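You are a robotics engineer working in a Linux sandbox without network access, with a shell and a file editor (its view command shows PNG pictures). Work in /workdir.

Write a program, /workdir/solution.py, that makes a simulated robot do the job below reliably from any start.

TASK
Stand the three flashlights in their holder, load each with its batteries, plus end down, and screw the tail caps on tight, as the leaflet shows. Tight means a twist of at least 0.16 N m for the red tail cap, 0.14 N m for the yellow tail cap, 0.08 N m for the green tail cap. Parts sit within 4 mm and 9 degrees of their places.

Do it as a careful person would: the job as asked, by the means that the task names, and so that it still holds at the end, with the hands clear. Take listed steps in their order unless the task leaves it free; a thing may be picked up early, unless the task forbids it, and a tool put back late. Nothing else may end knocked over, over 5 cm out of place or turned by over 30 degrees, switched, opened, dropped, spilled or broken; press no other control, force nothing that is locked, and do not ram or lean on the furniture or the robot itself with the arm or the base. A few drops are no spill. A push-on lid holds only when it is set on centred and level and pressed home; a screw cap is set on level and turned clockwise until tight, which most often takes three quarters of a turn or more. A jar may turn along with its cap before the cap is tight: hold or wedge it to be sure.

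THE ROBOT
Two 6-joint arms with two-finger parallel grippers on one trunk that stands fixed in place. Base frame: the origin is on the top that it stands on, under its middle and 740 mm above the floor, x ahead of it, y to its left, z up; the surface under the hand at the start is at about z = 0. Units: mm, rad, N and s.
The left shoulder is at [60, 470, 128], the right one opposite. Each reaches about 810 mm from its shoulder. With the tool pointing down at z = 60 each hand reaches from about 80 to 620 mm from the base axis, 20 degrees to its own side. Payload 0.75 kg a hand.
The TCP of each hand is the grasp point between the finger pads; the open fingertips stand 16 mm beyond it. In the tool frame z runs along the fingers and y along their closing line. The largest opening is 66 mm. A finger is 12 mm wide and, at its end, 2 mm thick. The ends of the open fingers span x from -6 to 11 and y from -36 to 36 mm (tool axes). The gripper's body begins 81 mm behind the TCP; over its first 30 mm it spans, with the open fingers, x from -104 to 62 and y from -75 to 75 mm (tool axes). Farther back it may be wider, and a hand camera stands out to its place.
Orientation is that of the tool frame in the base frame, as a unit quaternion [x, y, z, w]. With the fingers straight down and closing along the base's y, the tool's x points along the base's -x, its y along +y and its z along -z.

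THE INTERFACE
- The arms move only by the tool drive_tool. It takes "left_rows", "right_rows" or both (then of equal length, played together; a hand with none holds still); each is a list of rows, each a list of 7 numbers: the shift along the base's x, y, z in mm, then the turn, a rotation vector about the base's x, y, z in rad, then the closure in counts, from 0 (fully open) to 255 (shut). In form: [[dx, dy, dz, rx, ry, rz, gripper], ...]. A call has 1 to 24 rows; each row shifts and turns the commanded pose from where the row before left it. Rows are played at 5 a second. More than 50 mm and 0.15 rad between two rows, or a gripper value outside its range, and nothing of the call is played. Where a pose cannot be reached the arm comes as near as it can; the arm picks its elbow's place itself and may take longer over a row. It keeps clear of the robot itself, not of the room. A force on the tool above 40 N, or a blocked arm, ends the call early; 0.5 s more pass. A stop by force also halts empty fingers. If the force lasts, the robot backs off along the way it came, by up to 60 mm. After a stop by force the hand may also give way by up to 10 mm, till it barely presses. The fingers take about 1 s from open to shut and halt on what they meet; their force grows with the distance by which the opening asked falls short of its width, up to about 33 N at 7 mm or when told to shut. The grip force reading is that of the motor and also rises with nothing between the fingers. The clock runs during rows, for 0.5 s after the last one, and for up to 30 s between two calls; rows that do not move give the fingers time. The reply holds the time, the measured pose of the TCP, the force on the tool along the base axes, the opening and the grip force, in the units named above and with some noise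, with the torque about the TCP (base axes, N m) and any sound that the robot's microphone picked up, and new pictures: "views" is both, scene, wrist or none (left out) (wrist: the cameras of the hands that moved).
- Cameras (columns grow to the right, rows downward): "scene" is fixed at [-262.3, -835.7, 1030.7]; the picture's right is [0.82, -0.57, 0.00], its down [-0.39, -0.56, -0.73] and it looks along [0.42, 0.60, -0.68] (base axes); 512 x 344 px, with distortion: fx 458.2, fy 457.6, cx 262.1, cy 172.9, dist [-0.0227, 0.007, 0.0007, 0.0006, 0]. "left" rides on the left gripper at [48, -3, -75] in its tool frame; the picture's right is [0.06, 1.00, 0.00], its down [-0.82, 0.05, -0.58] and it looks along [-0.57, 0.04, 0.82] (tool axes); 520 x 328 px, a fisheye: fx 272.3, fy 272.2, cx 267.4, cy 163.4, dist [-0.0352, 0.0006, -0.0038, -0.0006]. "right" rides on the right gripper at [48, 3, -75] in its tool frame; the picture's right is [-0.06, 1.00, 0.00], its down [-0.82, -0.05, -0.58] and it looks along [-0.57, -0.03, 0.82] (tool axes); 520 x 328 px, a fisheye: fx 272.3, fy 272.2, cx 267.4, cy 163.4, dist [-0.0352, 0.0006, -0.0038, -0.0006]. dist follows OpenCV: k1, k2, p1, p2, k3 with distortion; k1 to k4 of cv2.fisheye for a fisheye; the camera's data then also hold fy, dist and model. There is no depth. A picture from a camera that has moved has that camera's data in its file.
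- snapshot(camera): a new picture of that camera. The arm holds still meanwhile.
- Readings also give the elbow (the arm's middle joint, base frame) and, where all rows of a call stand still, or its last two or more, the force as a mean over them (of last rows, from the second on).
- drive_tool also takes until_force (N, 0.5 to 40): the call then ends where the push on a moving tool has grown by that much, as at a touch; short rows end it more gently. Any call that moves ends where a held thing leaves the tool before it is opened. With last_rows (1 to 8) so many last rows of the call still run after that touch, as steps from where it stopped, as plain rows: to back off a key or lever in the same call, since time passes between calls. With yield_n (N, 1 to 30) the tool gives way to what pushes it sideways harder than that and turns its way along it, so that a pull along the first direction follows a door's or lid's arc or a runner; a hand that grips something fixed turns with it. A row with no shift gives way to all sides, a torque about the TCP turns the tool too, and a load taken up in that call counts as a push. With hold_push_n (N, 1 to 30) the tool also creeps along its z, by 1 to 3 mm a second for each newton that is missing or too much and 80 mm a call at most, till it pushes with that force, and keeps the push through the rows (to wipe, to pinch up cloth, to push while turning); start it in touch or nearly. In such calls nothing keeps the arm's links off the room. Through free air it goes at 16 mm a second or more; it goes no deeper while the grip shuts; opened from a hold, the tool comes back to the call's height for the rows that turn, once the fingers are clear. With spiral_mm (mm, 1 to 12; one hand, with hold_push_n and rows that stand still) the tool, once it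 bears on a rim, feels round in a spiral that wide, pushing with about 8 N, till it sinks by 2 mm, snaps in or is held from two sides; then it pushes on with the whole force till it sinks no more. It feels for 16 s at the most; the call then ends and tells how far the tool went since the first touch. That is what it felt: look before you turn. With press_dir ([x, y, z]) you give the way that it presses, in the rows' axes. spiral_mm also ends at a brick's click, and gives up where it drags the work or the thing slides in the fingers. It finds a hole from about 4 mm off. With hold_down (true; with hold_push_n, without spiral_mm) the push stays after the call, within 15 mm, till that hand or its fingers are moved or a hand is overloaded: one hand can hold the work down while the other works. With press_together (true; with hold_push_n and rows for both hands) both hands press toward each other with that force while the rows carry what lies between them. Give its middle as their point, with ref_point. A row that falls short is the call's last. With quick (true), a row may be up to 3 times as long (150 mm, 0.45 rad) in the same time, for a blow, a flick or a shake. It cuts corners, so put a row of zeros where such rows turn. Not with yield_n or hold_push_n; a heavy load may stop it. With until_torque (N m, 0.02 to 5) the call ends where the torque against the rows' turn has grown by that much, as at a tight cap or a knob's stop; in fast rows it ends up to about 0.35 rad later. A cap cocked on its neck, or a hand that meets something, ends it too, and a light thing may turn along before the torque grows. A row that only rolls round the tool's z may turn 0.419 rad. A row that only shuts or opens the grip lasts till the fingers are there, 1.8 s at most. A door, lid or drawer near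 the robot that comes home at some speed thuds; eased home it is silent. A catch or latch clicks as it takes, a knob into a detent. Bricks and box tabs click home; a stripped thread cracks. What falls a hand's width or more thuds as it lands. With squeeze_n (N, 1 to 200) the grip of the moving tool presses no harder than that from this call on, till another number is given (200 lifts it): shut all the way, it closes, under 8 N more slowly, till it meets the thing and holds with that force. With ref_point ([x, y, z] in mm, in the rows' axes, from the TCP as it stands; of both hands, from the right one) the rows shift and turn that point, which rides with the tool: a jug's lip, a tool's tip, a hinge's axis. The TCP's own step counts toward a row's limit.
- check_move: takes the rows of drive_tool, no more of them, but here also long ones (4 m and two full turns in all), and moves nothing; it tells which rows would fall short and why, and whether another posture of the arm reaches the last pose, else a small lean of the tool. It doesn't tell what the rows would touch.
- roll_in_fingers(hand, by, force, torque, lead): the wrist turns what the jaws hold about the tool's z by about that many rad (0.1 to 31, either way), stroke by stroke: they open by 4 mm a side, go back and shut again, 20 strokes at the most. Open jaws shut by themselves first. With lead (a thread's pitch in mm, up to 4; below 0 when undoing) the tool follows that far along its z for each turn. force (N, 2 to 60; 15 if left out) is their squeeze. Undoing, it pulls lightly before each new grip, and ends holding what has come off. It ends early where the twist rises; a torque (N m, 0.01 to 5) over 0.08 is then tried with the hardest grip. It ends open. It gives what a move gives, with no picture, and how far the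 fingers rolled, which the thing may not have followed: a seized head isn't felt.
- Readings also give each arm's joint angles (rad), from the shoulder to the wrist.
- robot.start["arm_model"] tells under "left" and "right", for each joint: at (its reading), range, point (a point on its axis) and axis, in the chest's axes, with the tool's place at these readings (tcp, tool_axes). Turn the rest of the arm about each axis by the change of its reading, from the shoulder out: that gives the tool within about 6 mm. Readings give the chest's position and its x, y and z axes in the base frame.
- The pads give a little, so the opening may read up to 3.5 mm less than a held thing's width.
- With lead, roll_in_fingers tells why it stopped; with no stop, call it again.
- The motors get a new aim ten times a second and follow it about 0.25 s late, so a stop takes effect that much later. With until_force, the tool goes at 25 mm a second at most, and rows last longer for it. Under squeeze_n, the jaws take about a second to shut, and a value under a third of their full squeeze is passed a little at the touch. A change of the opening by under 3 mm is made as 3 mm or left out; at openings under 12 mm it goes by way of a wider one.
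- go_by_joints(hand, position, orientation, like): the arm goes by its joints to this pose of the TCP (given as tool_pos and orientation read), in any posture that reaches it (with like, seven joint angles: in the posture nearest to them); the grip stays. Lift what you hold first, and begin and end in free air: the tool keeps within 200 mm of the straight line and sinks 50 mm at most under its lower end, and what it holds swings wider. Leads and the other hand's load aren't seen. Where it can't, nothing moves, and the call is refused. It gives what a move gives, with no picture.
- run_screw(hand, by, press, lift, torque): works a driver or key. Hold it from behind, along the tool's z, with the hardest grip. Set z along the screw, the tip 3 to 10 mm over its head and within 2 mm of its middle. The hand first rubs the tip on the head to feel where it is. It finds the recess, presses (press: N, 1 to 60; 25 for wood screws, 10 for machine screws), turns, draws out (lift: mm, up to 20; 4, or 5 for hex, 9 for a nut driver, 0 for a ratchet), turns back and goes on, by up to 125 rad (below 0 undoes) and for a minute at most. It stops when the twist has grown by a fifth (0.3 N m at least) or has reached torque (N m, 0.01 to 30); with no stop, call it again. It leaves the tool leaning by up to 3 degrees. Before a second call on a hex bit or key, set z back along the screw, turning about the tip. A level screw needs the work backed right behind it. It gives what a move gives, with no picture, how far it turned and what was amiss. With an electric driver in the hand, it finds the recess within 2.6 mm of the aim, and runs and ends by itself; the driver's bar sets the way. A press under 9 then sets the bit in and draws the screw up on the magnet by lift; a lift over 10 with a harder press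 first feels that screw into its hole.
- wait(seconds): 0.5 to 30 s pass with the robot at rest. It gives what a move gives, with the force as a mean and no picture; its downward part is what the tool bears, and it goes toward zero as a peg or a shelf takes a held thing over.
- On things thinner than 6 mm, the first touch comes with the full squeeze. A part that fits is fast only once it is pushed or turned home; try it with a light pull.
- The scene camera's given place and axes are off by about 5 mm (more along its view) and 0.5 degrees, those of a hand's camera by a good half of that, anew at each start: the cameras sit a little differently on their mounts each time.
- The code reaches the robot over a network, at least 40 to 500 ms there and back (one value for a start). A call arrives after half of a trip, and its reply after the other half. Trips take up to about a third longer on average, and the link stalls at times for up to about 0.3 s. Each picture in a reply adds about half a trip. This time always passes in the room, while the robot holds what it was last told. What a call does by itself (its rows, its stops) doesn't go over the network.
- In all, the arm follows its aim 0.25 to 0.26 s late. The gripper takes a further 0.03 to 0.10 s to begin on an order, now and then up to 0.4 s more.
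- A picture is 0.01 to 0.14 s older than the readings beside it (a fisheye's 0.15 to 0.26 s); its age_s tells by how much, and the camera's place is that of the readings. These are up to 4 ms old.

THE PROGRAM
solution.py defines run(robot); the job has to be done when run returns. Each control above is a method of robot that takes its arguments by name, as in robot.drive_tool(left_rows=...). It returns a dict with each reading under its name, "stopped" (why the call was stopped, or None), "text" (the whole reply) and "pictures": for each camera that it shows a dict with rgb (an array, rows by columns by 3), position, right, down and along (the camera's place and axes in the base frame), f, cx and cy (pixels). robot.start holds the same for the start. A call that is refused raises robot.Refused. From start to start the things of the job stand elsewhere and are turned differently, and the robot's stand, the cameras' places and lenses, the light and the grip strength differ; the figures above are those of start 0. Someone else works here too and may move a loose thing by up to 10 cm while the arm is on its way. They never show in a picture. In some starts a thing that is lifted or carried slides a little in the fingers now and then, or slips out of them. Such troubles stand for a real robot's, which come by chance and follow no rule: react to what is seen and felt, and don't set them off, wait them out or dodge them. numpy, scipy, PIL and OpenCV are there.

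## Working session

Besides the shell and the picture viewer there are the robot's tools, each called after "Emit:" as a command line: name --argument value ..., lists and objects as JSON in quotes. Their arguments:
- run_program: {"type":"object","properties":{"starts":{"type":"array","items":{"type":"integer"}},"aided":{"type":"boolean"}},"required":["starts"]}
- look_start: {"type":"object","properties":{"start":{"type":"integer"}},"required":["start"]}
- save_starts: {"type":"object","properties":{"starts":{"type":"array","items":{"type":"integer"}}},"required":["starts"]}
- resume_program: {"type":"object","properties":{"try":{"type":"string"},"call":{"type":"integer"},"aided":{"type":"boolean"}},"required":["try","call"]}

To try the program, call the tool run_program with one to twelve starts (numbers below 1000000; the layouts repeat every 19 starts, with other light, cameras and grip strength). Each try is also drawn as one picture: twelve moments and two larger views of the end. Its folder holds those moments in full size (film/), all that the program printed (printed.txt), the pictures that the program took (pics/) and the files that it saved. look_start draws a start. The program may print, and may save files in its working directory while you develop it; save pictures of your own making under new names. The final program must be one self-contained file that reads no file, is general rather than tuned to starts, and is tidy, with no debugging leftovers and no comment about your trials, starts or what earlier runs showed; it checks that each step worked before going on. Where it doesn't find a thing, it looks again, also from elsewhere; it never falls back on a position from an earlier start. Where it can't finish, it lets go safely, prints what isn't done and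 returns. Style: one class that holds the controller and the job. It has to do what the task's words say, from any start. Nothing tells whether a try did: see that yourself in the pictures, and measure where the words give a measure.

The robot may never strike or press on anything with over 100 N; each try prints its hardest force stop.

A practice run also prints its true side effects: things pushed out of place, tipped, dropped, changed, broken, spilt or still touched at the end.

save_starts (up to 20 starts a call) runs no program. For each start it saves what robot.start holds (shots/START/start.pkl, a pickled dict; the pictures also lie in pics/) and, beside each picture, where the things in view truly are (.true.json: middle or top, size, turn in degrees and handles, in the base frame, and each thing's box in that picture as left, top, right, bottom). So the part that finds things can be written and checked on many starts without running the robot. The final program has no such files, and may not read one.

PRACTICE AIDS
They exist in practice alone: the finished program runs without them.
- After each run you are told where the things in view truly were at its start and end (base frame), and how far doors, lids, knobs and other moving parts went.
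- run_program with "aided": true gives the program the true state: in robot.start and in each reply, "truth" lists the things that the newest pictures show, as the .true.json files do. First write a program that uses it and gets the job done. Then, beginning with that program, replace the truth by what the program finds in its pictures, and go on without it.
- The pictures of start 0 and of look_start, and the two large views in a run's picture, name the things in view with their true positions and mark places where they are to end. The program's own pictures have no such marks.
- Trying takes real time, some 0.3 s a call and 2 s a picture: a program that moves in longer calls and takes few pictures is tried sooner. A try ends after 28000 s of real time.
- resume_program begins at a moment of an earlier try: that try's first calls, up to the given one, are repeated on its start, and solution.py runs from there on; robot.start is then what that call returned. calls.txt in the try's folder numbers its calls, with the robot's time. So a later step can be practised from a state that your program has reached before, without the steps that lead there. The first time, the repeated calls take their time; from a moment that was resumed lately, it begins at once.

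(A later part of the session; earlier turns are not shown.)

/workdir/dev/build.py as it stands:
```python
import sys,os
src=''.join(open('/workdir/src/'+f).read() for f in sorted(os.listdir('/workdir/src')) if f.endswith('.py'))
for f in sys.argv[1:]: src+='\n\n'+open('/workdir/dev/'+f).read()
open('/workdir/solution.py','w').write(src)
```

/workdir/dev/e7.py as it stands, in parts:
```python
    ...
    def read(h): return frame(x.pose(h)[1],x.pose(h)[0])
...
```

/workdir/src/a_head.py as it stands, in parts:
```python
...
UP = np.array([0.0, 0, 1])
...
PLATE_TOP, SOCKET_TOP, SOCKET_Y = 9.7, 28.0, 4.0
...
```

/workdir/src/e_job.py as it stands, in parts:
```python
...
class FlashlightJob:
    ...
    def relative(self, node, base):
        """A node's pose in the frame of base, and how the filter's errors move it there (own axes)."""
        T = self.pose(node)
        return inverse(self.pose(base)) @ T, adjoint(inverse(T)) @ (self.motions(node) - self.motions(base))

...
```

```bash
cd /workdir && cat src/f_plan.py dev/x2.py dev/rec.py
```

```text
    # ------------------------------------------------------------ planning

    def goal_of(self, thing):
        """Where a thing is to be let go: in which base, at which poses, and how far above them it enters."""
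        kit = thing.kit
        if thing.kind == "light":
            return Bag(base=self.holder, entry=SOCKET_TOP - PLATE_TOP, tilts=(0,),
                       seats=[shift(kit.socket, SOCKET_Y, PLATE_TOP) @ spin(a) for a in circle(6)])
        entry, tilts = (17.0, (0.95, 1.1, 1.25, 1.4)) if thing.kind == "cell" else (4.0, (0,))
        return Bag(base=self.light_of(kit), entry=entry, tilts=tilts,
                   seats=[shift(0, 0, kit.height - entry) @ spin(a) for a in circle(24)])

    def light_of(self, kit):
        return next(t for t in self.things if t.kit is kit and t.kind == "light")

    def hover_height(self, thing):
        """How far above its grasp the hand waits, with the fingertips clear of the thing."""
        return {"light": 56.0, "cap": 40.0, "cell": thing.radius + 28}[thing.kind]

    def rate_picks(self, arm, thing, pose, grasps):
        world = self.world(arm, [thing], with_other=False)
        world.floor = -12.0
        return rate(arm.hand, [pose @ G for G in grasps], (0, self.hover_height(thing)), hand_balls(open_width(thing)), world)

    def rate_seats(self, arm, thing, goal, grasp):
        """How awkward each seat of a goal is for a thing held with this grasp."""
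        poses = [self.pose(goal.base) @ seat @ grasp for seat in goal.seats]
        world = self.world(arm, [thing] + [goal.base] * (thing.kind != "light"), with_other=False)
        world.floor = -12.0
        return rate(arm.hand, poses, (0, goal.entry + 16), hand_balls(grip_width(thing) + 14), world)

    def plan(self, thing, pose, goal, arms=None):
        """The best arm and grasp to take a thing from a pose to a goal, or None."""
        lying = abs(pose[2, 2]) < 0.5
        down = np.arctan2(-pose[2, 1], -pose[2, 0])
        spins = down + np.array([0, -0.25, 0.25]) if lying else circle(24)
        period = 4 if len(goal.seats) == 6 else 1
        best = Bag(cost=np.inf)
        for arm in arms or self.arms:
            for tilt, roll in [(tilt, roll) for tilt in goal.tilts for roll in ((0, np.pi) if tilt else (0,))]:
                grasps = [spin(a) @ grasp_pose(thing, tilt, roll) for a in spins]
                costs = self.rate_picks(arm, thing, pose, grasps) + 0.7 * (tilt - goal.tilts[len(goal.tilts) // 3])**2 + 1.5 * roll
                costs += 25 * (spins - down)**2 if lying else 0
                for n in range(period):
                    if np.isfinite(costs[n::period]).any():
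                        costs[n::period] += self.rate_seats(arm, thing, goal, grasps[n]).min()
                if costs.min() < best.cost:
                    best = Bag(cost=costs.min(), arm=arm, grasp=grasps[np.argmin(costs)], tilt=tilt, roll=roll)
        return best if np.isfinite(best.cost) else None

    def plan_relay(self, thing, goal):
        """A free spot on the table, as a goal, from which one of the arms can go on; with the plan to get there."""
        spots = map_points()[::3, ::3][ndimage.binary_erosion(self.bare, np.ones((7, 7)))[::3, ::3]]
        room = gaps(spots + 12 * UP, Bag(**{**vars(self.world(self.arms[0], [thing], False)), "floor": -99.0})) - thing.radius
        reach = np.array([np.linalg.norm((spots - SHOULDER[hand])[:, :2], axis=1) for hand in HANDS])
        order = np.argsort(reach.max(0) - 2 * np.minimum(room, 60))
        best = Bag(cost=np.inf)
        for n in order[room[order] > 18][:24]:
            standing = shift(*spots[n])
            stop = Bag(base=None, entry=0.0, tilts=(0, 0.25, 0.5, 0.75), seats=[standing @ spin(a) for a in circle(24)])
            second = self.plan(thing, standing, goal)
            first = second and self.plan(thing, self.pose(thing), stop)
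            if first and first.cost + second.cost + ramp(room[n], 50, 15) < best.cost:
                best = Bag(cost=first.cost + second.cost + ramp(room[n], 50, 15), plan=first, goal=stop)
        return best if np.isfinite(best.cost) else None
def cap_test(j,cap):
    arm, goal = j.fetch(cap)
    tool, eyes = j.line_up(arm, cap, goal)
    def tr():
        a,b=j.true(cap),j.true(goal.base)
        j.say('   TRUE',a and {k:a[k] for k in a if k not in('name','box','size')},b and (b['centre'],b['yaw'],b['tilt']), 'F',j.reading[arm.hand+'_contact_force'],j.reading[arm.hand+'_moment'],j.reading[arm.hand+'_tool_pos'],j.reading[arm.hand+'_joint angles'][-1])
    for h in (-1,-4,-8):
        j.glide(arm, tool(goal.entry+h), 2.0, cap.pose[:3,3],free=False); j.look(eyes,cap,goal.base); tr()
    j.checkpoint('on_'+cap.kit.name)
    for k in range(4):
        r=j.order('roll_in_fingers',hand=arm.hand,by=3.0,lead=1.5,torque=1.4*cap.kit.twist,force=15); j.say(r['text'].split('chest axes')[1][50:700], r['text'][:100].split('time')[0])
        j.look(eyes); tr()
    j.resync(arm); j.let_go(arm,cap,goal.base); cap.done=True
    j.rise(arm,45,10.0); j.look(eyes)
def run(robot):
    j=Dev(Rec(robot)); j.note=lambda t:(print(t),j.say('MISHAP',t))
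    try:
        j.survey()
        for k in (2,0,1): j.carry_out(j.stand_light,j.light_of(KITS[k]))
        for t in j.things:
            if t.kind=='cell': j.carry_out(j.load_cell,t)
        j.checkpoint('cells')
        for t in j.things:
            if t.kind=='cap': j.carry_out(lambda t:cap_test(j,t),t)
    finally: j.dump()
import pickle, time, traceback
np.set_printoptions(suppress=True,linewidth=200,precision=1)
class Rec:
    def __init__(s,robot): s.r=robot; s.start=robot.start; s.Refused=robot.Refused; s.log=[('start',{},robot.start)]
    def __getattr__(s,n):
        def f(**k):
            r=getattr(s.r,n)(**k); s.log.append((n,k,r)); return r
        return f
    def save(s): pickle.dump(s.log,open('log.pkl','wb'))
def tname(t): return {'D':'d cell','C':'c cell','AA':'penlight cell'}[t.kit.cell] if t.kind=='cell' else 'flashlight holder' if t.kind=='holder' else t.name
def short(t): return f"{t.name[0]}{t.kind[0] if t.kind!='cell' else t.name[-1]}"
class Dev(FlashlightJob):
    n=0; notes=[]; goal=None; lines=[]; moves=''; last_truth={}
    def say(s,*a): s.lines.append(' '.join(map(str,a)))
    def order(s,c,**k):
        r=super().order(c,**k)
        if r.get('stopped') or r.get('sound') or c!='drive_tool': s.say('  STOP',len(s.robot.log)-1,c,r.get('stopped'),'|',r.get('sound'))
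        return r
    def measure(s,view,thing,extra=0.0):
        r=super().measure(view,thing,extra)
        if r: s.notes.append((thing,f"{short(thing)}{'+' if np.ndim(extra) else ''}{r.support:.2f}/{r.surprise:.0f}"))
        return r
    def true(s,t):
        c=middle(t,s.pose(t)); L=[x for x in s.robot.log[-1][2].get('truth',[]) if x['name']==tname(t)]
        return min(L,key=lambda x:np.linalg.norm(c-x['centre'])) if L else None
    def glide(s,arm,goal,step=6.0,tip=np.zeros(3),**k):
        r=super().glide(arm,goal,step,tip,**k); s.moves+='g%.1f,%.1f '%s.miss(arm,goal,tip); return r
    def trim(s,arm,goal,tip,*a):
        r=super().trim(arm,goal,tip,*a); s.moves+='t%.1f,%.1f '%s.miss(arm,goal,tip); return r
    def follow(s,v,wanted=()):
        s.notes=[]; arm=v.arm
        try: return super().follow(v,wanted)
        finally:
            s.n+=1; f=2; im=cv2.resize(v.picture['rgb'],None,fx=f,fy=f,interpolation=cv2.INTER_CUBIC)
            for t,T in s.bodies(v):
                if t.kind=='cell' and t.done: continue
                for u in contour(v,t,T,s.bodies(v,t)).uv: cv2.circle(im,tuple(np.round(((u+0.5)*f-0.5)*16).astype(int)),12,(0,255,255),-1,cv2.LINE_AA,4)
            cv2.putText(im,str(s.n),(10,640),0,1.2,(255,255,255),2); cv2.imwrite(f'o{s.n:03d}.jpg',im[...,::-1])
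            txt=''; W=[w for w in wanted if s.is_known(w)]
            if len(W)==2:
                a,b=W; T,H=s.relative(a,b); R=s.pose(b)[:3,:3]
                seat=np.array([a.kit.socket,SOCKET_Y,PLATE_TOP]) if b is s.holder else UP*a.kit.height
                txt=f'tip {R@(T[:3,3]-seat)} sd {np.sqrt(np.diag(H@s.cov@H.T))[:3]} lean {(R@T[:3,2])[:2]*57.3}'
                ta,tb=s.true(a),s.true(b)
                if ta and tb: txt+=f" err {middle(a,s.pose(a))-middle(b,s.pose(b))-np.subtract(ta['centre'],tb['centre'])} tilt {ta['tilt']}"
            elif len(W)==1:
                a=W[0]; T=s.relative(a,arm)[0]; txt=f'in tool {T[:3,3]} op {s.opening(arm)}'; ta=s.true(a)
                if ta: txt+=f" err {middle(a,s.pose(a))-ta['centre']} tilt {ta['tilt']}"
            s.say(f' {s.n} c{len(s.robot.log)-1} {arm.hand[0]}',' '.join(txt.split()),' '.join(x for t,x in s.notes if any(t is w for w in wanted)),'<',s.moves,'#',' '.join(x for t,x in s.notes if not any(t is w for w in wanted))); s.moves=''
    def forget(s,t): s.say('FORGET',t.name); super().forget(t)
    def pick(s,arm,t,g): s.say('PICK',t.name,arm.hand,round(s.reading['time'])); super().pick(arm,t,g)
    def watch(s,arm,p,b):
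        r=super().watch(arm,p,b); d=p-s.pose(arm.camera)[:3,3]; s.moves+='w%d,%.0f,%.2f '%(r,np.linalg.norm(d),abs(unit(d[:2])@unit(b[:2]))); return r
    def line_up(s,arm,t,g): s.say('LINE',t.name); return super().line_up(arm,t,g)
    def dump(s): open('notes.txt','w').write('\n'.join(s.lines)+'\n'); s.robot.save()
    def checkpoint(s,name):
        pickle.dump(flatten({k:v for k,v in vars(s).items() if k not in('robot','notes','note')}),open(name+'.pkl','wb')); s.say('CHECK',name,len(s.robot.log)-1)

def flatten(state):
    """plain-data copy of the job's state (Bags become numbered dicts)"""
    table=[]; ids={}
    def go(x):
        if isinstance(x,Bag):
            if any(x is k for k in KITS): return ('KIT',KITS.index(x))
            if id(x) not in ids: ids[id(x)]=len(table); table.append(None); table[ids[id(x)]]={k:go(v) for k,v in vars(x).items()}
            return ('BAG',ids[id(x)])
        if isinstance(x,list): return [go(v) for v in x]
        return x
    return {k:go(v) for k,v in state.items()},table
def restore(robot,path):
    state,table=pickle.load(open(path,'rb')); bags=[Bag() for _ in table]
    def go(x):
        if isinstance(x,tuple) and len(x)==2 and isinstance(x[0],str): return KITS[x[1]] if x[0]=='KIT' else bags[x[1]]
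        if isinstance(x,list): return [go(v) for v in x]
        return x
    for b,d in zip(bags,table): vars(b).update({k:go(v) for k,v in d.items()})
    j=Dev.__new__(Dev); vars(j).update({k:go(v) for k,v in state.items()}); j.robot=Rec(robot); j.reading=robot.start; return j
```

```bash
cd /workdir && python dev/build.py rec.py x2.py && cat src/b_geom.py src/c_arm.py
```

```text
# ---------------------------------------------------------------- rigid motions

def frame(R=np.eye(3), p=(0, 0, 0)):
    T = np.eye(4)
    T[:3, :3], T[:3, 3] = R, p
    return T


def shift(x, y, z):
    return frame(p=(x, y, z))


def inverse(T):
    return frame(T[:3, :3].T, -T[:3, :3].T @ T[:3, 3])


def apply(T, points):
    return points @ T[:3, :3].T + T[:3, 3]


def nudge(d):
    """The rigid motion of a shift d[:3] and a rotation vector d[3:]."""
    return frame(cv2.Rodrigues(np.array(d[3:], float))[0], d[:3])


def rotation_vector(R):
    return Rotation.from_matrix(R).as_rotvec()


def adjoint(T):
    """Carries a small motion (shift, turn) from the frame T into its parent frame."""
    R = T[:3, :3]
    return np.block([[R, np.cross(T[:3, 3], R.T).T], [np.zeros((3, 3)), R]])


def turn(axis, angle):
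    """Rotation matrices about x (0), y (1) or z (2), for one angle or many."""
    angle = np.asarray(angle, float)
    R = np.zeros(angle.shape + (3, 3))
    i, j = (axis + 1) % 3, (axis + 2) % 3
    R[..., axis, axis] = 1
    R[..., i, i] = R[..., j, j] = np.cos(angle)
    R[..., j, i], R[..., i, j] = np.sin(angle), -np.sin(angle)
    return R


def spin(angle):
    return frame(turn(2, angle))


def circle(count):
    return np.arange(count) * 2 * np.pi / count


def unit(v):
    return v / (np.linalg.norm(v, axis=-1, keepdims=True) + 1e-12)


def ramp(x, low, high):
    return np.clip((x - low) / (high - low), 0, 1)


# ---------------------------------------------------------------- arms and free space

def chain(hand, q):
    """Elbow, wrist, tool point, and the axes of base, forearm and tool, for one or many postures."""
    q = np.asarray(q, float)
    base = turn(2, q[..., 0])
    elbow = SHOULDER[hand] + base @ turn(1, q[..., 1]) @ UPPER_ARM
    forearm = base @ turn(1, q[..., 1] + q[..., 2] - np.pi / 2) @ turn(0, q[..., 3])
    wrist = elbow + FOREARM * forearm[..., 0]
    tool = forearm @ turn(1, q[..., 4]) @ turn(0, q[..., 5]) @ TOOL_AXES
    return Bag(elbow=elbow, wrist=wrist, tcp=wrist + HAND * tool[..., 2], base=base, forearm=forearm, tool=tool)


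def forward(hand, q):
    links = chain(hand, q)
    return frame(links.tool, links.tcp)


def backward(hand, T, slack=0.0):
    """The elbow-up posture that puts the tool at T, or None."""
    w = T[:3, 3] - HAND * T[:3, 2] - SHOULDER[hand]
    out, far, upper = np.hypot(w[0], w[1]), np.linalg.norm(w), np.linalg.norm(UPPER_ARM)
    if not 60 < far < upper + FOREARM:
        return None
    lean = np.arctan2(out, w[2]) - np.arccos((upper**2 + far**2 - FOREARM**2) / (2 * upper * far))
    pitch = np.arctan2(upper * np.cos(lean) - w[2], out - upper * np.sin(lean))
    swing, lift = np.arctan2(w[1], w[0]), lean - np.arctan2(UPPER_ARM[0], UPPER_ARM[2])
    M = (turn(2, swing) @ turn(1, pitch)).T @ T[:3, :3] @ TOOL_AXES.T
    q = np.array([swing, lift, pitch - lift + np.pi / 2, np.arctan2(M[1, 0], -M[2, 0]),
                  np.arccos(np.clip(M[0, 0], -1, 1)), np.arctan2(M[0, 1], M[0, 2])])
    return q if np.all(q > Q_LOW - slack) and np.all(q < Q_HIGH + slack) else None


def joint_motions(hand, q):
    """The small motion (shift, turn) in the base frame that each joint gives the tool, as columns."""
    links = chain(hand, q)
    axes = np.array([UP, links.base[:, 1], links.base[:, 1], links.forearm[:, 0], links.forearm[:, 1], links.tool[:, 2]])
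    points = np.array([SHOULDER[hand], SHOULDER[hand], links.elbow, links.wrist, links.wrist, links.wrist])
    return np.vstack([np.cross(points, axes).T, axes.T])


def aim(heading, tilt=0.0, roll=0.0):
    """Tool axes with the fingers leaning by tilt toward heading; at roll 0 the camera is behind them."""
    return turn(2, heading) @ turn(1, np.pi / 2 - tilt) @ turn(0, roll) @ TOOL_AXES


def viewpoint(point, distance, heading, tilt, roll=0.0):
    """The tool pose whose camera sees a point at this distance, just beyond the fingertips."""
    R = aim(heading, tilt, roll)
    return frame(R, point - R @ (np.array([48, 0, -75]) + distance * SIGHT))


def hand_balls(opening):
    """Balls (x, y, z, radius) in the tool frame that cover the gripper."""
    finger = [(0, 14, 2), (8, 14, 2), (-2, 4, 4.5), (8, 4, 4.5), (-5, -12, 8), (10, -12, 8), (-11, -30, 11),
              (2, -30, 11), (16, -30, 11), (-19, -52, 14), (2, -52, 14), (24, -52, 14), (-14, -72, 13), (19, -72, 13)]
    balls = [(x, side * (opening / 2 + 0.85 * r), z, r) for x, z, r in finger for side in (-1, 1)]
    balls += [(x, y, -95, 17) for x in (-14, 14) for y in (-60, -30, 0, 30, 60)]
    return np.array(balls + [(45, -14, -96, 19), (45, 14, -96, 19), (46, 0, -77, 12), (-80, 0, -104, 31),
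                             (-45, 0, -120, 24), (0, 0, -130, 38), (0, 0, -165, 35), (0, 0, -200, 37)], float)


def load_balls(thing, pose):
    """Balls that cover a part which has this pose in the tool frame."""
    r, length = thing.radius, thing.length
    balls = [(0, 0, z, min(r, length / 2)) for z in np.linspace(min(r, length / 2), max(length - r, length / 2), 6)]
    balls += [((r - 5) * np.cos(a), (r - 5) * np.sin(a), z, 5) for a in circle(6) for z in (5, length - 5)]
    balls = np.array(balls)
    return np.column_stack([apply(pose, balls[:, :3]), balls[:, 3]])


def arm_balls(hand, q, on_tool):
    """Middles (postures, balls, 3) and radii of the balls of a hand and its arm."""
    links = chain(hand, np.atleast_2d(q))
    t = np.linspace(0, 1, 8, endpoint=False)[:, None]
    fore = links.elbow[:, None] + t * (links.wrist - links.elbow)[:, None]
    upper = links.elbow[:, None] + t[1:5] * (SHOULDER[hand] - links.elbow)[:, None]
    tool = links.tcp[:, None] + on_tool[:, :3] @ links.tool.transpose(0, 2, 1)
    return np.concatenate([tool, fore, upper], 1), np.concatenate([on_tool[:, 3], [36] * 8, [48] * 4])


def map_points():
    """The middles of the map's squares, on the table."""
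    return MAP_LOW + MAP_STEP * np.moveaxis(np.indices((*MAP_SHAPE[:2], 1)), 0, -1)[:, :, 0]


def distance_field(heights):
    """The signed distance from whatever stands on the map's squares with these heights."""
    for shoulder in SHOULDER.values():
        heights = heights * (np.linalg.norm((map_points() - shoulder)[..., :2], axis=-1) > 130)
    full = np.arange(MAP_SHAPE[2]) * MAP_STEP < heights[..., None]
    return MAP_STEP * (ndimage.distance_transform_edt(~full) - ndimage.distance_transform_edt(full) + full - 0.5)


def gaps(P, world):
    """The distance of points from the nearest thing of the world."""
    cell = np.moveaxis((P - MAP_LOW) / MAP_STEP, -1, 0)
    gap = ndimage.map_coordinates(world.field, cell, order=1, mode="nearest")
    gap = np.minimum(gap + np.maximum(cell[2] - MAP_SHAPE[2] + 1, 0) * MAP_STEP, P[..., 2] - world.floor)
    for T, half in world.blocks:
        local = np.abs(apply(inverse(T), P))
        d = (local if len(half) == 3 else np.stack([np.hypot(local[..., 0], local[..., 1]), local[..., 2]], -1)) - half
        gap = np.minimum(gap, np.linalg.norm(np.maximum(d, 0), axis=-1) + np.minimum(d.max(-1), 0))
    B = world.balls[:, :3]
    squares = (P**2).sum(-1)[..., None] - 2 * P @ B.T + (B**2).sum(1)
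    return np.minimum(gap, (np.sqrt(np.maximum(squares, 0)) - world.balls[:, 3]).min(-1))


def clearance(hand, q, on_tool, world):
    """For each posture and each ball of the arm, its gap to the world and to the arm's own column."""
    P, radius = arm_balls(hand, q, on_tool)
    gap, count = gaps(P, world), len(on_tool)
    column = np.clip(P[:, :count], SHOULDER[hand] * [1, 1, 0], SHOULDER[hand] + 60 * UP)
    gap[:, :count] = np.minimum(gap[:, :count], np.linalg.norm(P[:, :count] - column, axis=-1) - 75)
    return gap - radius


def find_path(hand, start, goal, on_tool, world, rng, upright=None):
    """Postures from start to goal that keep clear of the world, or None.

    Where upright is given, that direction of the tool frame keeps pointing about upward.
    """
    ends = np.array([start, goal])
    end_gap = clearance(hand, ends, on_tool, world)

    def fine(q, margin):
        away = np.linalg.norm((q[:, None] - ends) * Q_WEIGHT, axis=2)
        needed = np.minimum(margin, (end_gap - 1.5 + 0.15 * away[..., None]).min(1))
        good = (clearance(hand, q, on_tool, world) >= needed).all(1)
        return good if upright is None else good & (chain(hand, q).tool[:, 2] @ upright > 0.8)

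    def free(a, b, margin):
        return fine(np.linspace(a, b, 2 + int(np.linalg.norm((b - a) * Q_WEIGHT) / 14)), margin).all()

    for margin, count, spread in ((36, 160, 0.8), (26, 260, 1.0), (17, 400, 1.3), (10, 500, 1.3)):
        if free(start, goal, margin):
            return ends
        t = np.clip(rng.uniform(-0.25, 1.25, (3 * count, 1)), 0, 1)
        noise = rng.normal(size=(3 * count, 6)) * [0.25, 0.3, 0.3, 0.1, 0.15, 0.4] - [0, 0.2, 0, 0, 0, 0]
        noise *= spread * rng.uniform(0.1, 1.3, (3 * count, 1))
        noise[:, 4] -= (noise[:, 1] + noise[:, 2]) * rng.uniform(0.3 if upright is None else 0.8, 1, 3 * count)
        nodes = np.clip(start + t * (goal - start) + noise, Q_LOW, Q_HIGH)
        nodes = np.vstack([ends, nodes[fine(nodes, margin)][:count]])
        cost = np.linalg.norm((nodes[:, None] - nodes) * Q_WEIGHT, axis=2)
        cost, checked = cost + cost**2 / 1500 + 30, set()
        for _ in range(250):
            before = dijkstra(cost, indices=0, return_predecessors=True)[1]
            route = [1]
            while route[-1] > 0:
                route.append(before[route[-1]])
            if route[-1] < 0:
                break
            for a, b in zip(route, route[1:]):
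                if (a, b) not in checked and not free(nodes[a], nodes[b], margin):
                    cost[a, b] = cost[b, a] = 0
                    break
                checked.add((a, b))
            else:
                path, rest = [start], list(nodes[route[-2::-1]])
                while rest:
                    k = next(k for k in range(len(rest) - 1, -1, -1) if k == 0 or free(path[-1], rest[k], margin))
                    path, rest = path + [rest[k]], rest[k + 1:]
    return None


def easing(steps):
    """Shares of a way, one for each row, that cover it in rows of 1 / steps at most and end gently."""
    n = np.arange(int(np.ceil(steps)) + 3)
    speed = np.minimum(np.minimum((n + 1) / 2, 1), 0.12 * 2.2**np.minimum(n[::-1], 4))
    return np.cumsum(speed) / speed.sum()


def pace(hand, corners, step):
    """Postures along a path, one for each row, at most step mm apart and slower at its corners."""
    rows = []
    for a, b in zip(corners, corners[1:]):
        fine = np.linspace(a, b, 60)
        links = chain(hand, fine)
        turned = np.linalg.norm(np.diff(links.tool, axis=0), axis=(1, 2)) / np.sqrt(2)
        moved = np.maximum(np.linalg.norm(np.diff(links.tcp, axis=0), axis=1), np.abs(b - a).max() / 59 * 200)
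        way = np.concatenate([[0], np.cumsum(np.maximum(moved / step, turned / (step * 0.003)) + 1e-9)])
        t = np.interp(easing(way[-1]) * way[-1], way, np.linspace(0, 1, 60))
        rows += list(a + t[:, None] * (b - a))
    return rows


def grasp_pose(thing, tilt, roll=0.0):
    """The tool's pose in a thing's frame, the fingers leaning by tilt from the way that it goes in."""
    if thing.kind == "light":
        height, pad = thing.length - 32, 10.0
    elif thing.kind == "cap":
        height, pad = 13.0, 10.0
    else:
        height, pad = 0.22 * thing.length + 17, np.clip(22 - thing.radius, 9, 14.5)
    R = aim(0, tilt, roll)
    return frame(R, UP * height - R @ [0 if thing.kind == "cap" else 4, 0, pad])


def grip_width(thing):
    return 2 * (thing.kit.tube if thing.kind == "light" else thing.radius)


def open_width(thing):
    return min(grip_width(thing) + (17 if thing.kind == "cell" else 24), FULL_OPENING)


def rate(hand, poses, lifts, on_tool, world):
    """For each tool pose, how awkward it is to hold it at these heights above it; infinite if impossible."""
    costs = np.full(len(poses), np.inf)
    postures = [[backward(hand, shift(0, 0, z) @ T) for z in lifts] for T in poses]
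    reached = [n for n, some in enumerate(postures) if all(q is not None for q in some)]
    if reached:
        q = np.array([postures[n] for n in reached])
        gap = clearance(hand, q.reshape(-1, 6), on_tool, world).reshape(len(q), -1)
        crowded = np.sort(ramp(gap, 35, 0)**3, axis=1)[:, -6:].sum(1)
        limits = (ramp(np.minimum(q - Q_LOW, Q_HIGH - q) / [0.3, 0.2, 0.25, 0.5, 0.5, 0.5], 1, 0)**2).sum(2).max(1)
        twisted = np.ptp(q, axis=1).max(1)**2 + 0.05 * q[:, 0, 5]**2 + 0.1 * q[:, 0, 3]**2
        costs[reached] = np.where(gap.min(1) > 2.5, crowded + 2 * limits + twisted, np.inf)
    return costs
```

Emit:
run_program --starts '[7,9,2]' --aided true

```text
start 7: the program crashed; ended at 164 s after 72 calls; force stops 0; side effects: fl green is still touched; picture: runs/018_start7/film.png
truly, at the start (base frame, mm): flashlight holder middle [233.0, -14.0, 14.0], turned 99.0 degrees; red flashlight middle [364.0, -57.0, 84.0], turned -178.0 degrees; d cell middle [258.0, 239.0, 22.0], turned -88.0 degrees; d cell middle [260.0, 179.0, 22.0], turned -88.0 degrees; yellow flashlight middle [339.0, 393.0, 98.0], turned -106.0 degrees; c cell middle [401.0, -266.0, 18.0], turned -120.0 degrees; c cell middle [375.0, -310.0, 18.0], turned -120.0 degrees; c cell middle [349.0, -355.0, 18.0], turned -120.0 degrees; green flashlight middle [154.0, 273.0, 73.0], turned -50.0 degrees; penlight cell middle [256.0, 328.0, 12.0], turned -88.0 degrees; penlight cell middle [257.0, 288.0, 12.0], turned -88.0 degrees; red tail cap middle [387.0, 33.0, 12.0], turned -163.0 degrees; yellow tail cap middle [79.0, -134.0, 12.0], turned -28.0 degrees; green tail cap middle [375.0, -126.0, 12.0], turned -11.0 degrees; battery rest middle [258.0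, 248.0, 4.0], turned -88.0 degrees; flashlight leaflet middle [624.0, -31.0, 133.0], turned -101.0 degrees
truly, at the end (base frame, mm): flashlight holder middle [233.0, -14.0, 14.0], turned 99.0 degrees; red flashlight middle [364.0, -57.0, 84.0], turned -178.0 degrees; d cell middle [258.0, 239.0, 22.0], turned -88.0 degrees; d cell middle [260.0, 179.0, 22.0], turned -88.0 degrees; yellow flashlight middle [339.0, 393.0, 98.0], turned -106.0 degrees; c cell middle [401.0, -266.0, 18.0], turned -120.0 degrees; c cell middle [375.0, -310.0, 18.0], turned -120.0 degrees; c cell middle [349.0, -355.0, 18.0], turned -120.0 degrees; green flashlight middle [216.0, 74.0, 99.0], turned -73.0 degrees; penlight cell middle [256.0, 328.0, 12.0], turned -88.0 degrees; penlight cell middle [257.0, 288.0, 12.0], turned -88.0 degrees; red tail cap middle [387.0, 33.0, 12.0], turned -163.0 degrees; yellow tail cap middle [79.0, -134.0, 12.0], turned -28.0 degrees; green tail cap middle [375.0, -126.0, 12.0], turned -11.0 degrees; battery rest middle [258.0, 248.0, 4.0], turned -88.0 degrees; flashlight leaflet middle [624.0, -31.0, 133.0], turned -101.0 degrees
the green flashlight does not go in
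Traceback (most recent call last):
  File "solution.py", line 1605, in run
    for k in (2,0,1): j.carry_out(j.stand_light,j.light_of(KITS[k]))
                      ~~~~~~~~~~~^^^^^^^^^^^^^^^^^^^^^^^^^^^^^^^^^^^
  File "solution.py", line 1500, in carry_out
    return step(thing)
  File "solution.py", line 1454, in stand_light
    eyes = self.insert(arm, light, goal, 1.0)
  File "solution.py", line 1407, in insert
    self.look(eyes, goal.base, thing)
    ~~~~~~~~~^^^^^^^^^^^^^^^^^^^^^^^^
  File "solution.py", line 1195, in look
    seen += self.follow(views[-1], wanted)
            ~~~~~~~~~~~^^^^^^^^^^^^^^^^^^^
  File "solution.py", line 1549, in follow
    seat=np.array([a.kit.socket,SOCKET_Y,PLATE_TOP]) if b is s.holder else UP*a.kit.height
                                                                              ^^^^^^^^^^^^
AttributeError: 'NoneType' object has no attribute 'height'

start 9: the program crashed; ended at 164 s after 70 calls; force stops 0; side effects: fl green is still touched; picture: runs/018_start9/film.png
truly, at the start (base frame, mm): flashlight holder middle [202.0, -11.0, 14.0], turned 164.0 degrees; red flashlight middle [406.0, 17.0, 84.0], turned -146.0 degrees; d cell middle [247.0, 217.0, 22.0], turned -82.0 degrees; d cell middle [255.0, 158.0, 22.0], turned -82.0 degrees; yellow flashlight middle [450.0, 301.0, 98.0], turned 56.0 degrees; c cell middle [242.0, -192.0, 18.0], turned -106.0 degrees; c cell middle [227.0, -242.0, 18.0], turned -106.0 degrees; c cell middle [213.0, -292.0, 18.0], turned -106.0 degrees; green flashlight middle [337.0, 270.0, 73.0], turned 157.0 degrees; penlight cell middle [235.0, 305.0, 12.0], turned -82.0 degrees; penlight cell middle [241.0, 265.0, 12.0], turned -82.0 degrees; red tail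 cap middle [372.0, 176.0, 12.0], turned -89.0 degrees; yellow tail cap middle [431.0, -239.0, 12.0], turned -141.0 degrees; green tail cap middle [328.0, -154.0, 12.0], turned -94.0 degrees; battery rest middle [246.0, 226.0, 4.0], turned -82.0 degrees; battery rest middle [227.0, -241.0, 4.0], turned -106.0 degrees
truly, at the end (base frame, mm): flashlight holder middle [202.0, -11.0, 14.0], turned 164.0 degrees; red flashlight middle [406.0, 17.0, 84.0], turned -146.0 degrees; d cell middle [247.0, 217.0, 22.0], turned -82.0 degrees; d cell middle [255.0, 158.0, 22.0], turned -82.0 degrees; yellow flashlight middle [450.0, 301.0, 98.0], turned 56.0 degrees; c cell middle [242.0, -192.0, 18.0], turned -106.0 degrees; c cell middle [227.0, -242.0, 18.0], turned -106.0 degrees; c cell middle [213.0, -292.0, 18.0], turned -106.0 degrees; green flashlight middle [116.0, 10.0, 84.0], turned 104.0 degrees; penlight cell middle [235.0, 305.0, 12.0], turned -82.0 degrees; red tail cap middle [372.0, 176.0, 12.0], turned -89.0 degrees; yellow tail cap middle [431.0, -239.0, 12.0], turned -141.0 degrees; green tail cap middle [328.0, -154.0, 12.0], turned -94.0 degrees; battery rest middle [227.0, -241.0, 4.0], turned -106.0 degrees; battery rest middle [246.0, 226.0, 4.0], turned -82.0 degrees; flashlight leaflet middle [578.0, 9.0, 133.0], turned -90.0 degrees
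Traceback (most recent call last):
  File "solution.py", line 1605, in run
    for k in (2,0,1): j.carry_out(j.stand_light,j.light_of(KITS[k]))
                      ~~~~~~~~~~~^^^^^^^^^^^^^^^^^^^^^^^^^^^^^^^^^^^
  File "solution.py", line 1500, in carry_out
    return step(thing)
  File "solution.py", line 1454, in stand_light
    eyes = self.insert(arm, light, goal, 1.0)
  File "solution.py", line 1407, in insert
    self.look(eyes, goal.base, thing)
    ~~~~~~~~~^^^^^^^^^^^^^^^^^^^^^^^^
  File "solution.py", line 1195, in look
    seen += self.follow(views[-1], wanted)
            ~~~~~~~~~~~^^^^^^^^^^^^^^^^^^^
  File "solution.py", line 1549, in follow
    seat=np.array([a.kit.socket,SOCKET_Y,PLATE_TOP]) if b is s.holder else UP*a.kit.height
                                                                              ^^^^^^^^^^^^
AttributeError: 'NoneType' object has no attribute 'height'

start 2: the program crashed; ended at 235 s after 92 calls; force stops 0; side effects: fl green is still touched; picture: runs/018_start2/film.png
truly, at the start (base frame, mm): flashlight holder middle [310.0, -28.0, 14.0], turned -89.0 degrees; red flashlight middle [446.0, -83.0, 84.0], turned -178.0 degrees; d cell middle [268.0, 211.0, 22.0], turned -88.0 degrees; d cell middle [270.0, 152.0, 22.0], turned -88.0 degrees; yellow flashlight middle [459.0, 238.0, 98.0], turned -127.0 degrees; c cell middle [166.0, -231.0, 18.0], turned -113.0 degrees; c cell middle [146.0, -278.0, 18.0], turned -113.0 degrees; c cell middle [126.0, -326.0, 18.0], turned -113.0 degrees; green flashlight middle [446.0, 73.0, 73.0], turned -131.0 degrees; penlight cell middle [265.0, 300.0, 12.0], turned -88.0 degrees; penlight cell middle [266.0, 261.0, 12.0], turned -88.0 degrees; red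 tail cap middle [99.0, 232.0, 12.0], turned 48.0 degrees; yellow tail cap middle [192.0, -31.0, 12.0], turned 40.0 degrees; green tail cap middle [418.0, -298.0, 12.0], turned 36.0 degrees; battery rest middle [268.0, 221.0, 4.0], turned -88.0 degrees; flashlight leaflet middle [629.0, -41.0, 133.0], turned -93.0 degrees
truly, at the end (base frame, mm): flashlight holder middle [310.0, -28.0, 14.0], turned -89.0 degrees; red flashlight middle [446.0, -83.0, 84.0], turned -178.0 degrees; d cell middle [270.0, 152.0, 22.0], turned -88.0 degrees; yellow flashlight middle [459.0, 238.0, 98.0], turned -127.0 degrees; c cell middle [166.0, -231.0, 18.0], turned -113.0 degrees; c cell middle [146.0, -278.0, 18.0], turned -113.0 degrees; c cell middle [126.0, -326.0, 18.0], turned -113.0 degrees; green flashlight middle [314.0, -117.0, 85.0], turned 152.0 degrees; penlight cell middle [265.0, 300.0, 12.0], turned -88.0 degrees; penlight cell middle [266.0, 261.0, 12.0], turned -88.0 degrees; red tail cap middle [99.0, 232.0, 12.0], turned 48.0 degrees; yellow tail cap middle [192.0, -31.0, 12.0], turned 40.0 degrees; green tail cap middle [418.0, -298.0, 12.0], turned 36.0 degrees; battery rest middle [268.0, 221.0, 4.0], turned -88.0 degrees; battery rest middle [146.0, -278.0, 4.0], turned -113.0 degrees; flashlight leaflet middle [629.0, -41.0, 133.0], turned -93.0 degrees
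Traceback (most recent call last):
  File "solution.py", line 1605, in run
    for k in (2,0,1): j.carry_out(j.stand_light,j.light_of(KITS[k]))
                      ~~~~~~~~~~~^^^^^^^^^^^^^^^^^^^^^^^^^^^^^^^^^^^
  File "solution.py", line 1500, in carry_out
    return step(thing)
  File "solution.py", line 1454, in stand_light
    eyes = self.insert(arm, light, goal, 1.0)
  File "solution.py", line 1407, in insert
    self.look(eyes, goal.base, thing)
    ~~~~~~~~~^^^^^^^^^^^^^^^^^^^^^^^^
  File "solution.py", line 1195, in look
    seen += self.follow(views[-1], wanted)
            ~~~~~~~~~~~^^^^^^^^^^^^^^^^^^^
  File "solution.py", line 1549, in follow
    seat=np.array([a.kit.socket,SOCKET_Y,PLATE_TOP]) if b is s.holder else UP*a.kit.height
                                                                              ^^^^^^^^^^^^
AttributeError: 'NoneType' object has no attribute 'height'
```

```bash
cd /workdir && python - <<'E'
s=open('dev/rec.py').read()
s=s.replace("a,b=W; T,H=s.relative(a,b)","a,b=W if W[0].parent in s.arms else W[::-1]; T,H=s.relative(a,b)")
s=s.replace("""seat=np.array([a.kit.socket,SOCKET_Y,PLATE_TOP]) if b is s.holder else UP*a.kit.height""","""seat=np.array([a.kit.socket,SOCKET_Y,PLATE_TOP]) if b is s.holder else UP*(a.kit or b.kit).height""")
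open('dev/rec.py','w').write(s)
E
for n in 7 9 2; do echo == $n; cut -d'#' -f1 runs/018_start$n/notes.txt | cut -c1-220; done
```

```text
== 7
PICK green flashlight left 72
 1 c36 l in tool [ 1.4 -4. 249. ] op 48.9 err [-3.1 -2.8 0.8] tilt 0 gl0.60/0 gl+0.58/0 < g2.9,-2.8 g0.9,-2.0  
 2 c39 l in tool [ 4.8 0.5 181.9] op 48.9 err [-2.8 -2.7 0.8] tilt 0 gl0.60/2 gl+0.67/4 < g3.5,3.5 t1.2,-0.5  
 3 c41 l in tool [ 3.3 -0.5 136. ] op 48.9 err [-2.7 -2.8 0.7] tilt 0 gl0.69/2 < g1.6,1.1  
FORGET D cell 1
 4 c45 l in tool [ 3.5 0.1 124.7] op 23.2 err [-3.7 -3.6 0.5] tilt 0 gl0.71/1 < g0.0,-0.2 g0.6,-0.5  
LINE green flashlight
 5 c49 l tip [-1.8 -2.2 53.1] sd [0.5 0.6 0.9] lean [-0.1 -0.5] err [-2.2 0.9 -0.6] tilt 1 hh0.77/4 gl0.62/0 gl+0.61/0 < w1,387,0.52  
 6 c50 r tip [-1.6 -2.4 52.9] sd [0.5 0.5 0.6] lean [ 0. -0.5] err [-2. 0.6 -0.9] tilt 1 hh0.93/5 gl0.93/2 <  
 7 c52 l tip [ 0.2 0.2 34.2] sd [0.5 0.5 0.6] lean [-0.2 -0.2] err [-1.5 0.5 -0.6] tilt 1 hh0.73/1 gl0.59/0 gl+0.62/0 < g0.6,-0.6  
 8 c53 r tip [ 0.2 0.2 34.2] sd [0.4 0.4 0.5] lean [-0.2 -0.3] err [-1.4 0.5 -0.6] tilt 1 hh0.95/1 gl0.91/0 <  
 9 c55 l tip [ 0.3 0.8 23.7] sd [0.4 0.4 0.5] lean [-0.2 -0.1] err [-1.4 0.3 -0. ] tilt 0 hh0.82/0 gl0.62/0 gl+0.67/1 < g0.6,-0.9  
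 10 c56 r tip [ 0.2 1. 23.8] sd [0.4 0.4 0.5] lean [-0.1 -0.2] err [-1.5 0.4 0. ] tilt 0 hh0.96/0 gl0.80/0 <  
MISHAP the green flashlight does not go in
LINE green flashlight
 11 c61 l tip [ 0.6 1.3 63.2] sd [0.4 0.4 0.7] lean [-0.4 -0.2] err [-1.3 0.7 -0.6] tilt 0 hh0.69/1 gl0.65/0 < g2.5,4.4 g1.7,4.3 g0.8,-10.1 w1,389,0.59  
 12 c62 r tip [ 0.7 1.4 63.4] sd [0.4 0.3 0.5] lean [-0.3 -0.3] err [-2.2 0.7 -0.3] tilt 0 hh0.95/0 gl0.94/1 <  
 13 c64 l tip [-0.5 1. 35.3] sd [0.4 0.4 0.6] lean [-0.4 -0.2] err [-1.4 0.4 -0.5] tilt 0 hh0.77/0 gl0.63/0 gl+0.68/1 < g0.6,0.6  
 14 c65 r tip [-0.5 1. 35.4] sd [0.4 0.3 0.4] lean [-0.3 -0.2] err [-1.4 0.4 -0.4] tilt 0 hh0.96/0 gl0.92/0 <  
 15 c67 l tip [-0.4 0.5 24.1] sd [0.3 0.3 0.5] lean [-0.4 0.1] err [-1.3 0.3 -0.6] tilt 0 hh0.79/0 gl0.71/0 < g0.8,-0.5  
 16 c68 r tip [-0.4 0.6 24. ] sd [0.3 0.3 0.4] lean [-0.4 0.1] err [-1.3 0.3 -0.7] tilt 0 hh0.96/0 gl0.83/0 <  
== 9
PICK green flashlight left 74
 1 c36 l in tool [ 0.4 0.7 250.4] op 49.0 err [2.7 2.1 0.9] tilt 0 gl0.81/2 < g3.4,-3.2 g0.9,-2.6  
 2 c38 l in tool [ 5. 0.4 181.9] op 49.0 err [2.7 2.1 0.9] tilt 0 gl0.75/2 < g0.7,0.9  
 3 c40 l in tool [ 2.6 0.2 134.5] op 49.0 err [2.9 2.1 0.9] tilt 0 gl0.70/1 < g1.6,0.7  
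 4 c44 l in tool [ 2.1 0.3 123.5] op 23.0 err [2.4 2.6 0.9] tilt 0 gl0.61/1 gl+0.60/1 < g0.6,0.9 g0.2,-1.6  
LINE green flashlight
 5 c47 l tip [-1.4 -1.1 58.8] sd [0.6 0.6 1. ] lean [ 0. -0.8] err [-0.6 0. 0.7] tilt 1 hh0.92/1 gl0.82/9 < w1,297,0.56  
FORGET AA cell 1
 6 c48 r tip [-1.3 -1.1 58.2] sd [0.5 0.4 0.5] lean [ 0. -0.9] err [-0.5 0. 0. ] tilt 1 hh0.91/3 gl0.83/1 <  
 7 c50 l tip [-0.6 1. 33.2] sd [0.5 0.5 0.7] lean [ 0.1 -0.2] err [ 0.3 -0.1 0.2] tilt 1 hh0.93/0 gl0.68/1 < g0.9,-0.9  
 8 c51 r tip [-0.5 1.1 33.1] sd [0.4 0.4 0.4] lean [ 0. -0.3] err [-0.7 -0.1 -0. ] tilt 1 hh0.90/1 gl0.79/0 <  
 9 c54 l tip [ 0.5 0.9 22.2] sd [0.4 0.4 0.5] lean [ 0. -0.1] err [-0.7 -0. 0.1] tilt 1 hh0.93/0 gl0.78/1 < g1.1,0.1 t0.2,-1.7  
 10 c55 r tip [ 0.7 1. 21.9] sd [0.4 0.3 0.4] lean [-0. -0.2] err [-0.6 -0.1 -0.2] tilt 1 hh0.90/0 gl0.73/1 <  
 11 c59 l tip [ 0.6 1.7 23.6] sd [0.4 0.4 0.5] lean [0. 0.] err [-0.7 -0. -0.4] tilt 0 hh0.92/0 gl0.71/0 < t0.9,-4.2 t1.3,-1.0 t0.6,-0.6  
 12 c60 r tip [ 0.6 1.8 23.5] sd [0.4 0.3 0.4] lean [ 0. -0.] err [-0.6 -0.1 -0.5] tilt 0 hh0.88/0 gl0.76/0 <  
 13 c66 l tip [-0.6 -0.7 25.5] sd [0.4 0.4 0.5] lean [0.1 1.2] err [-0.7 0.1 0.5] tilt 1 hh0.91/0 gl0.71/0 < t1.8,1.6 t1.5,0.5 t0.9,1.0 t1.1,1.2 t2.4,1.4  
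 14 c67 r tip [-0.5 -0.7 25.4] sd [0.4 0.3 0.4] lean [0.1 1.2] err [-0.7 0. 0.4] tilt 1 hh0.87/0 gl0.73/0 <  
== 2
PICK green flashlight left 83
 1 c36 l in tool [ 65.9 10.1 238.2] op 48.8 err [-3.8 0.6 0.8] tilt 0 gl0.84/1 < g2.3,-3.1 g1.4,-1.8  
 2 c38 l in tool [ 43.6 2.6 173.3] op 48.8 err [-4.1 1. 0.7] tilt 0 gl0.68/3 < g1.2,-3.6  
 3 c40 l in tool [ 31.8 0.7 129.3] op 48.8 err [-4.1 0.9 0.7] tilt 0 gl0.77/1 < g2.0,-1.6  
 4 c45 l in tool [ 33.8 -0.7 122. ] op 23.8 err [-4.6 1.2 -0.4] tilt 1 gl0.84/1 < g0.4,2.2 t0.7,1.0 g1.3,-4.2  
LINE green flashlight
 5 c48 l in tool [ 33.6 -0.7 122.1] op 23.8 err [-5.6 -1. 0.9] tilt 0 gl0.83/0 <  
 6 c50 l in tool [ 33.6 -0.7 122.2] op 23.8 err [-5.4 -1.1 0.1] tilt 1 gl0.84/0 < g2.3,-4.3  
 7 c57 l in tool [ 52.7 -1.5 179.1] op 49.5 err [-4.7 -0.6 0.5] tilt 0 gl0.74/1 < g1.1,4.0 t1.8,-2.7 t1.1,-1.3 g1.1,1.8 g0.7,5.0  
PICK green flashlight right 162
 8 c62 r in tool [ 6.9 -7.9 248.5] op 48.8 err [-4.3 -1. 0.3] tilt 0 gl0.82/3 <  
 9 c65 r in tool [ 2. -2.3 180.1] op 48.8 err [-4.7 -1.1 0.3] tilt 0 gl0.75/1 < g2.7,1.4 t1.2,-1.6  
 10 c68 r in tool [ 0.8 -0.9 133. ] op 48.8 err [-4.7 -1.1 0.2] tilt 0 gl0.76/2 < g2.1,1.1 t1.6,-1.3  
 11 c72 r in tool [ 2.8 -0.2 124.1] op 23.8 err [-4.6 -1.7 -0.1] tilt 0 gl0.88/1 < g0.5,-0.2 g1.5,-2.1  
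LINE green flashlight
 12 c75 r tip [-1.6 0.6 59.1] sd [0.5 0.6 0.8] lean [ 0.1 -0. ] err [-0.4 -0.9 0. ] tilt 1 hh0.79/0 gl0.84/0 < w1,299,0.15  
 13 c76 l tip [-1.5 0.6 58.6] sd [0.5 0.4 0.4] lean [0.3 0.1] err [-0.2 -0.6 -0.6] tilt 1 hh0.88/1 gl0.86/2 <  
 14 c78 r tip [-0.1 -0.9 35.1] sd [0.4 0.4 0.6] lean [ 0.2 -0. ] err [ 0.1 -0.4 -1. ] tilt 0 hh0.67/0 gl0.76/0 < g1.0,1.0  
 15 c79 l tip [-0.2 -1. 35.1] sd [0.4 0.3 0.4] lean [0.2 0. ] err [ 0.1 -0.4 0. ] tilt 0 hh0.92/0 gl0.86/0 <  
 16 c81 r tip [-1.3 -0.7 24.6] sd [0.4 0.3 0.5] lean [ 0.6 -0.1] err [ 0.4 -0.3 -0.5] tilt 1 hh0.88/0 gl0.80/0 < g0.7,0.7  
 17 c82 l tip [-1.4 -0.8 24.5] sd [0.4 0.3 0.4] lean [ 0.7 -0.1] err [ 0.4 -0.4 -0.6] tilt 1 hh0.92/0 gl0.73/1 <  
 18 c87 r tip [-0.3 0. 25.2] sd [0.3 0.3 0.4] lean [ 0. -0.6] err [-0.4 -0.2 -0.9] tilt 0 hh0.74/0 gl0.80/0 < t1.7,-3.8 t0.9,-2.0 t1.0,-1.3 t0.3,0.9  
 19 c88 l tip [-0.4 -0. 25.1] sd [0.3 0.3 0.4] lean [ 0. -0.6] err [-0.4 -0.2 -1. ] tilt 0 hh0.93/0 gl0.77/0 <  
```

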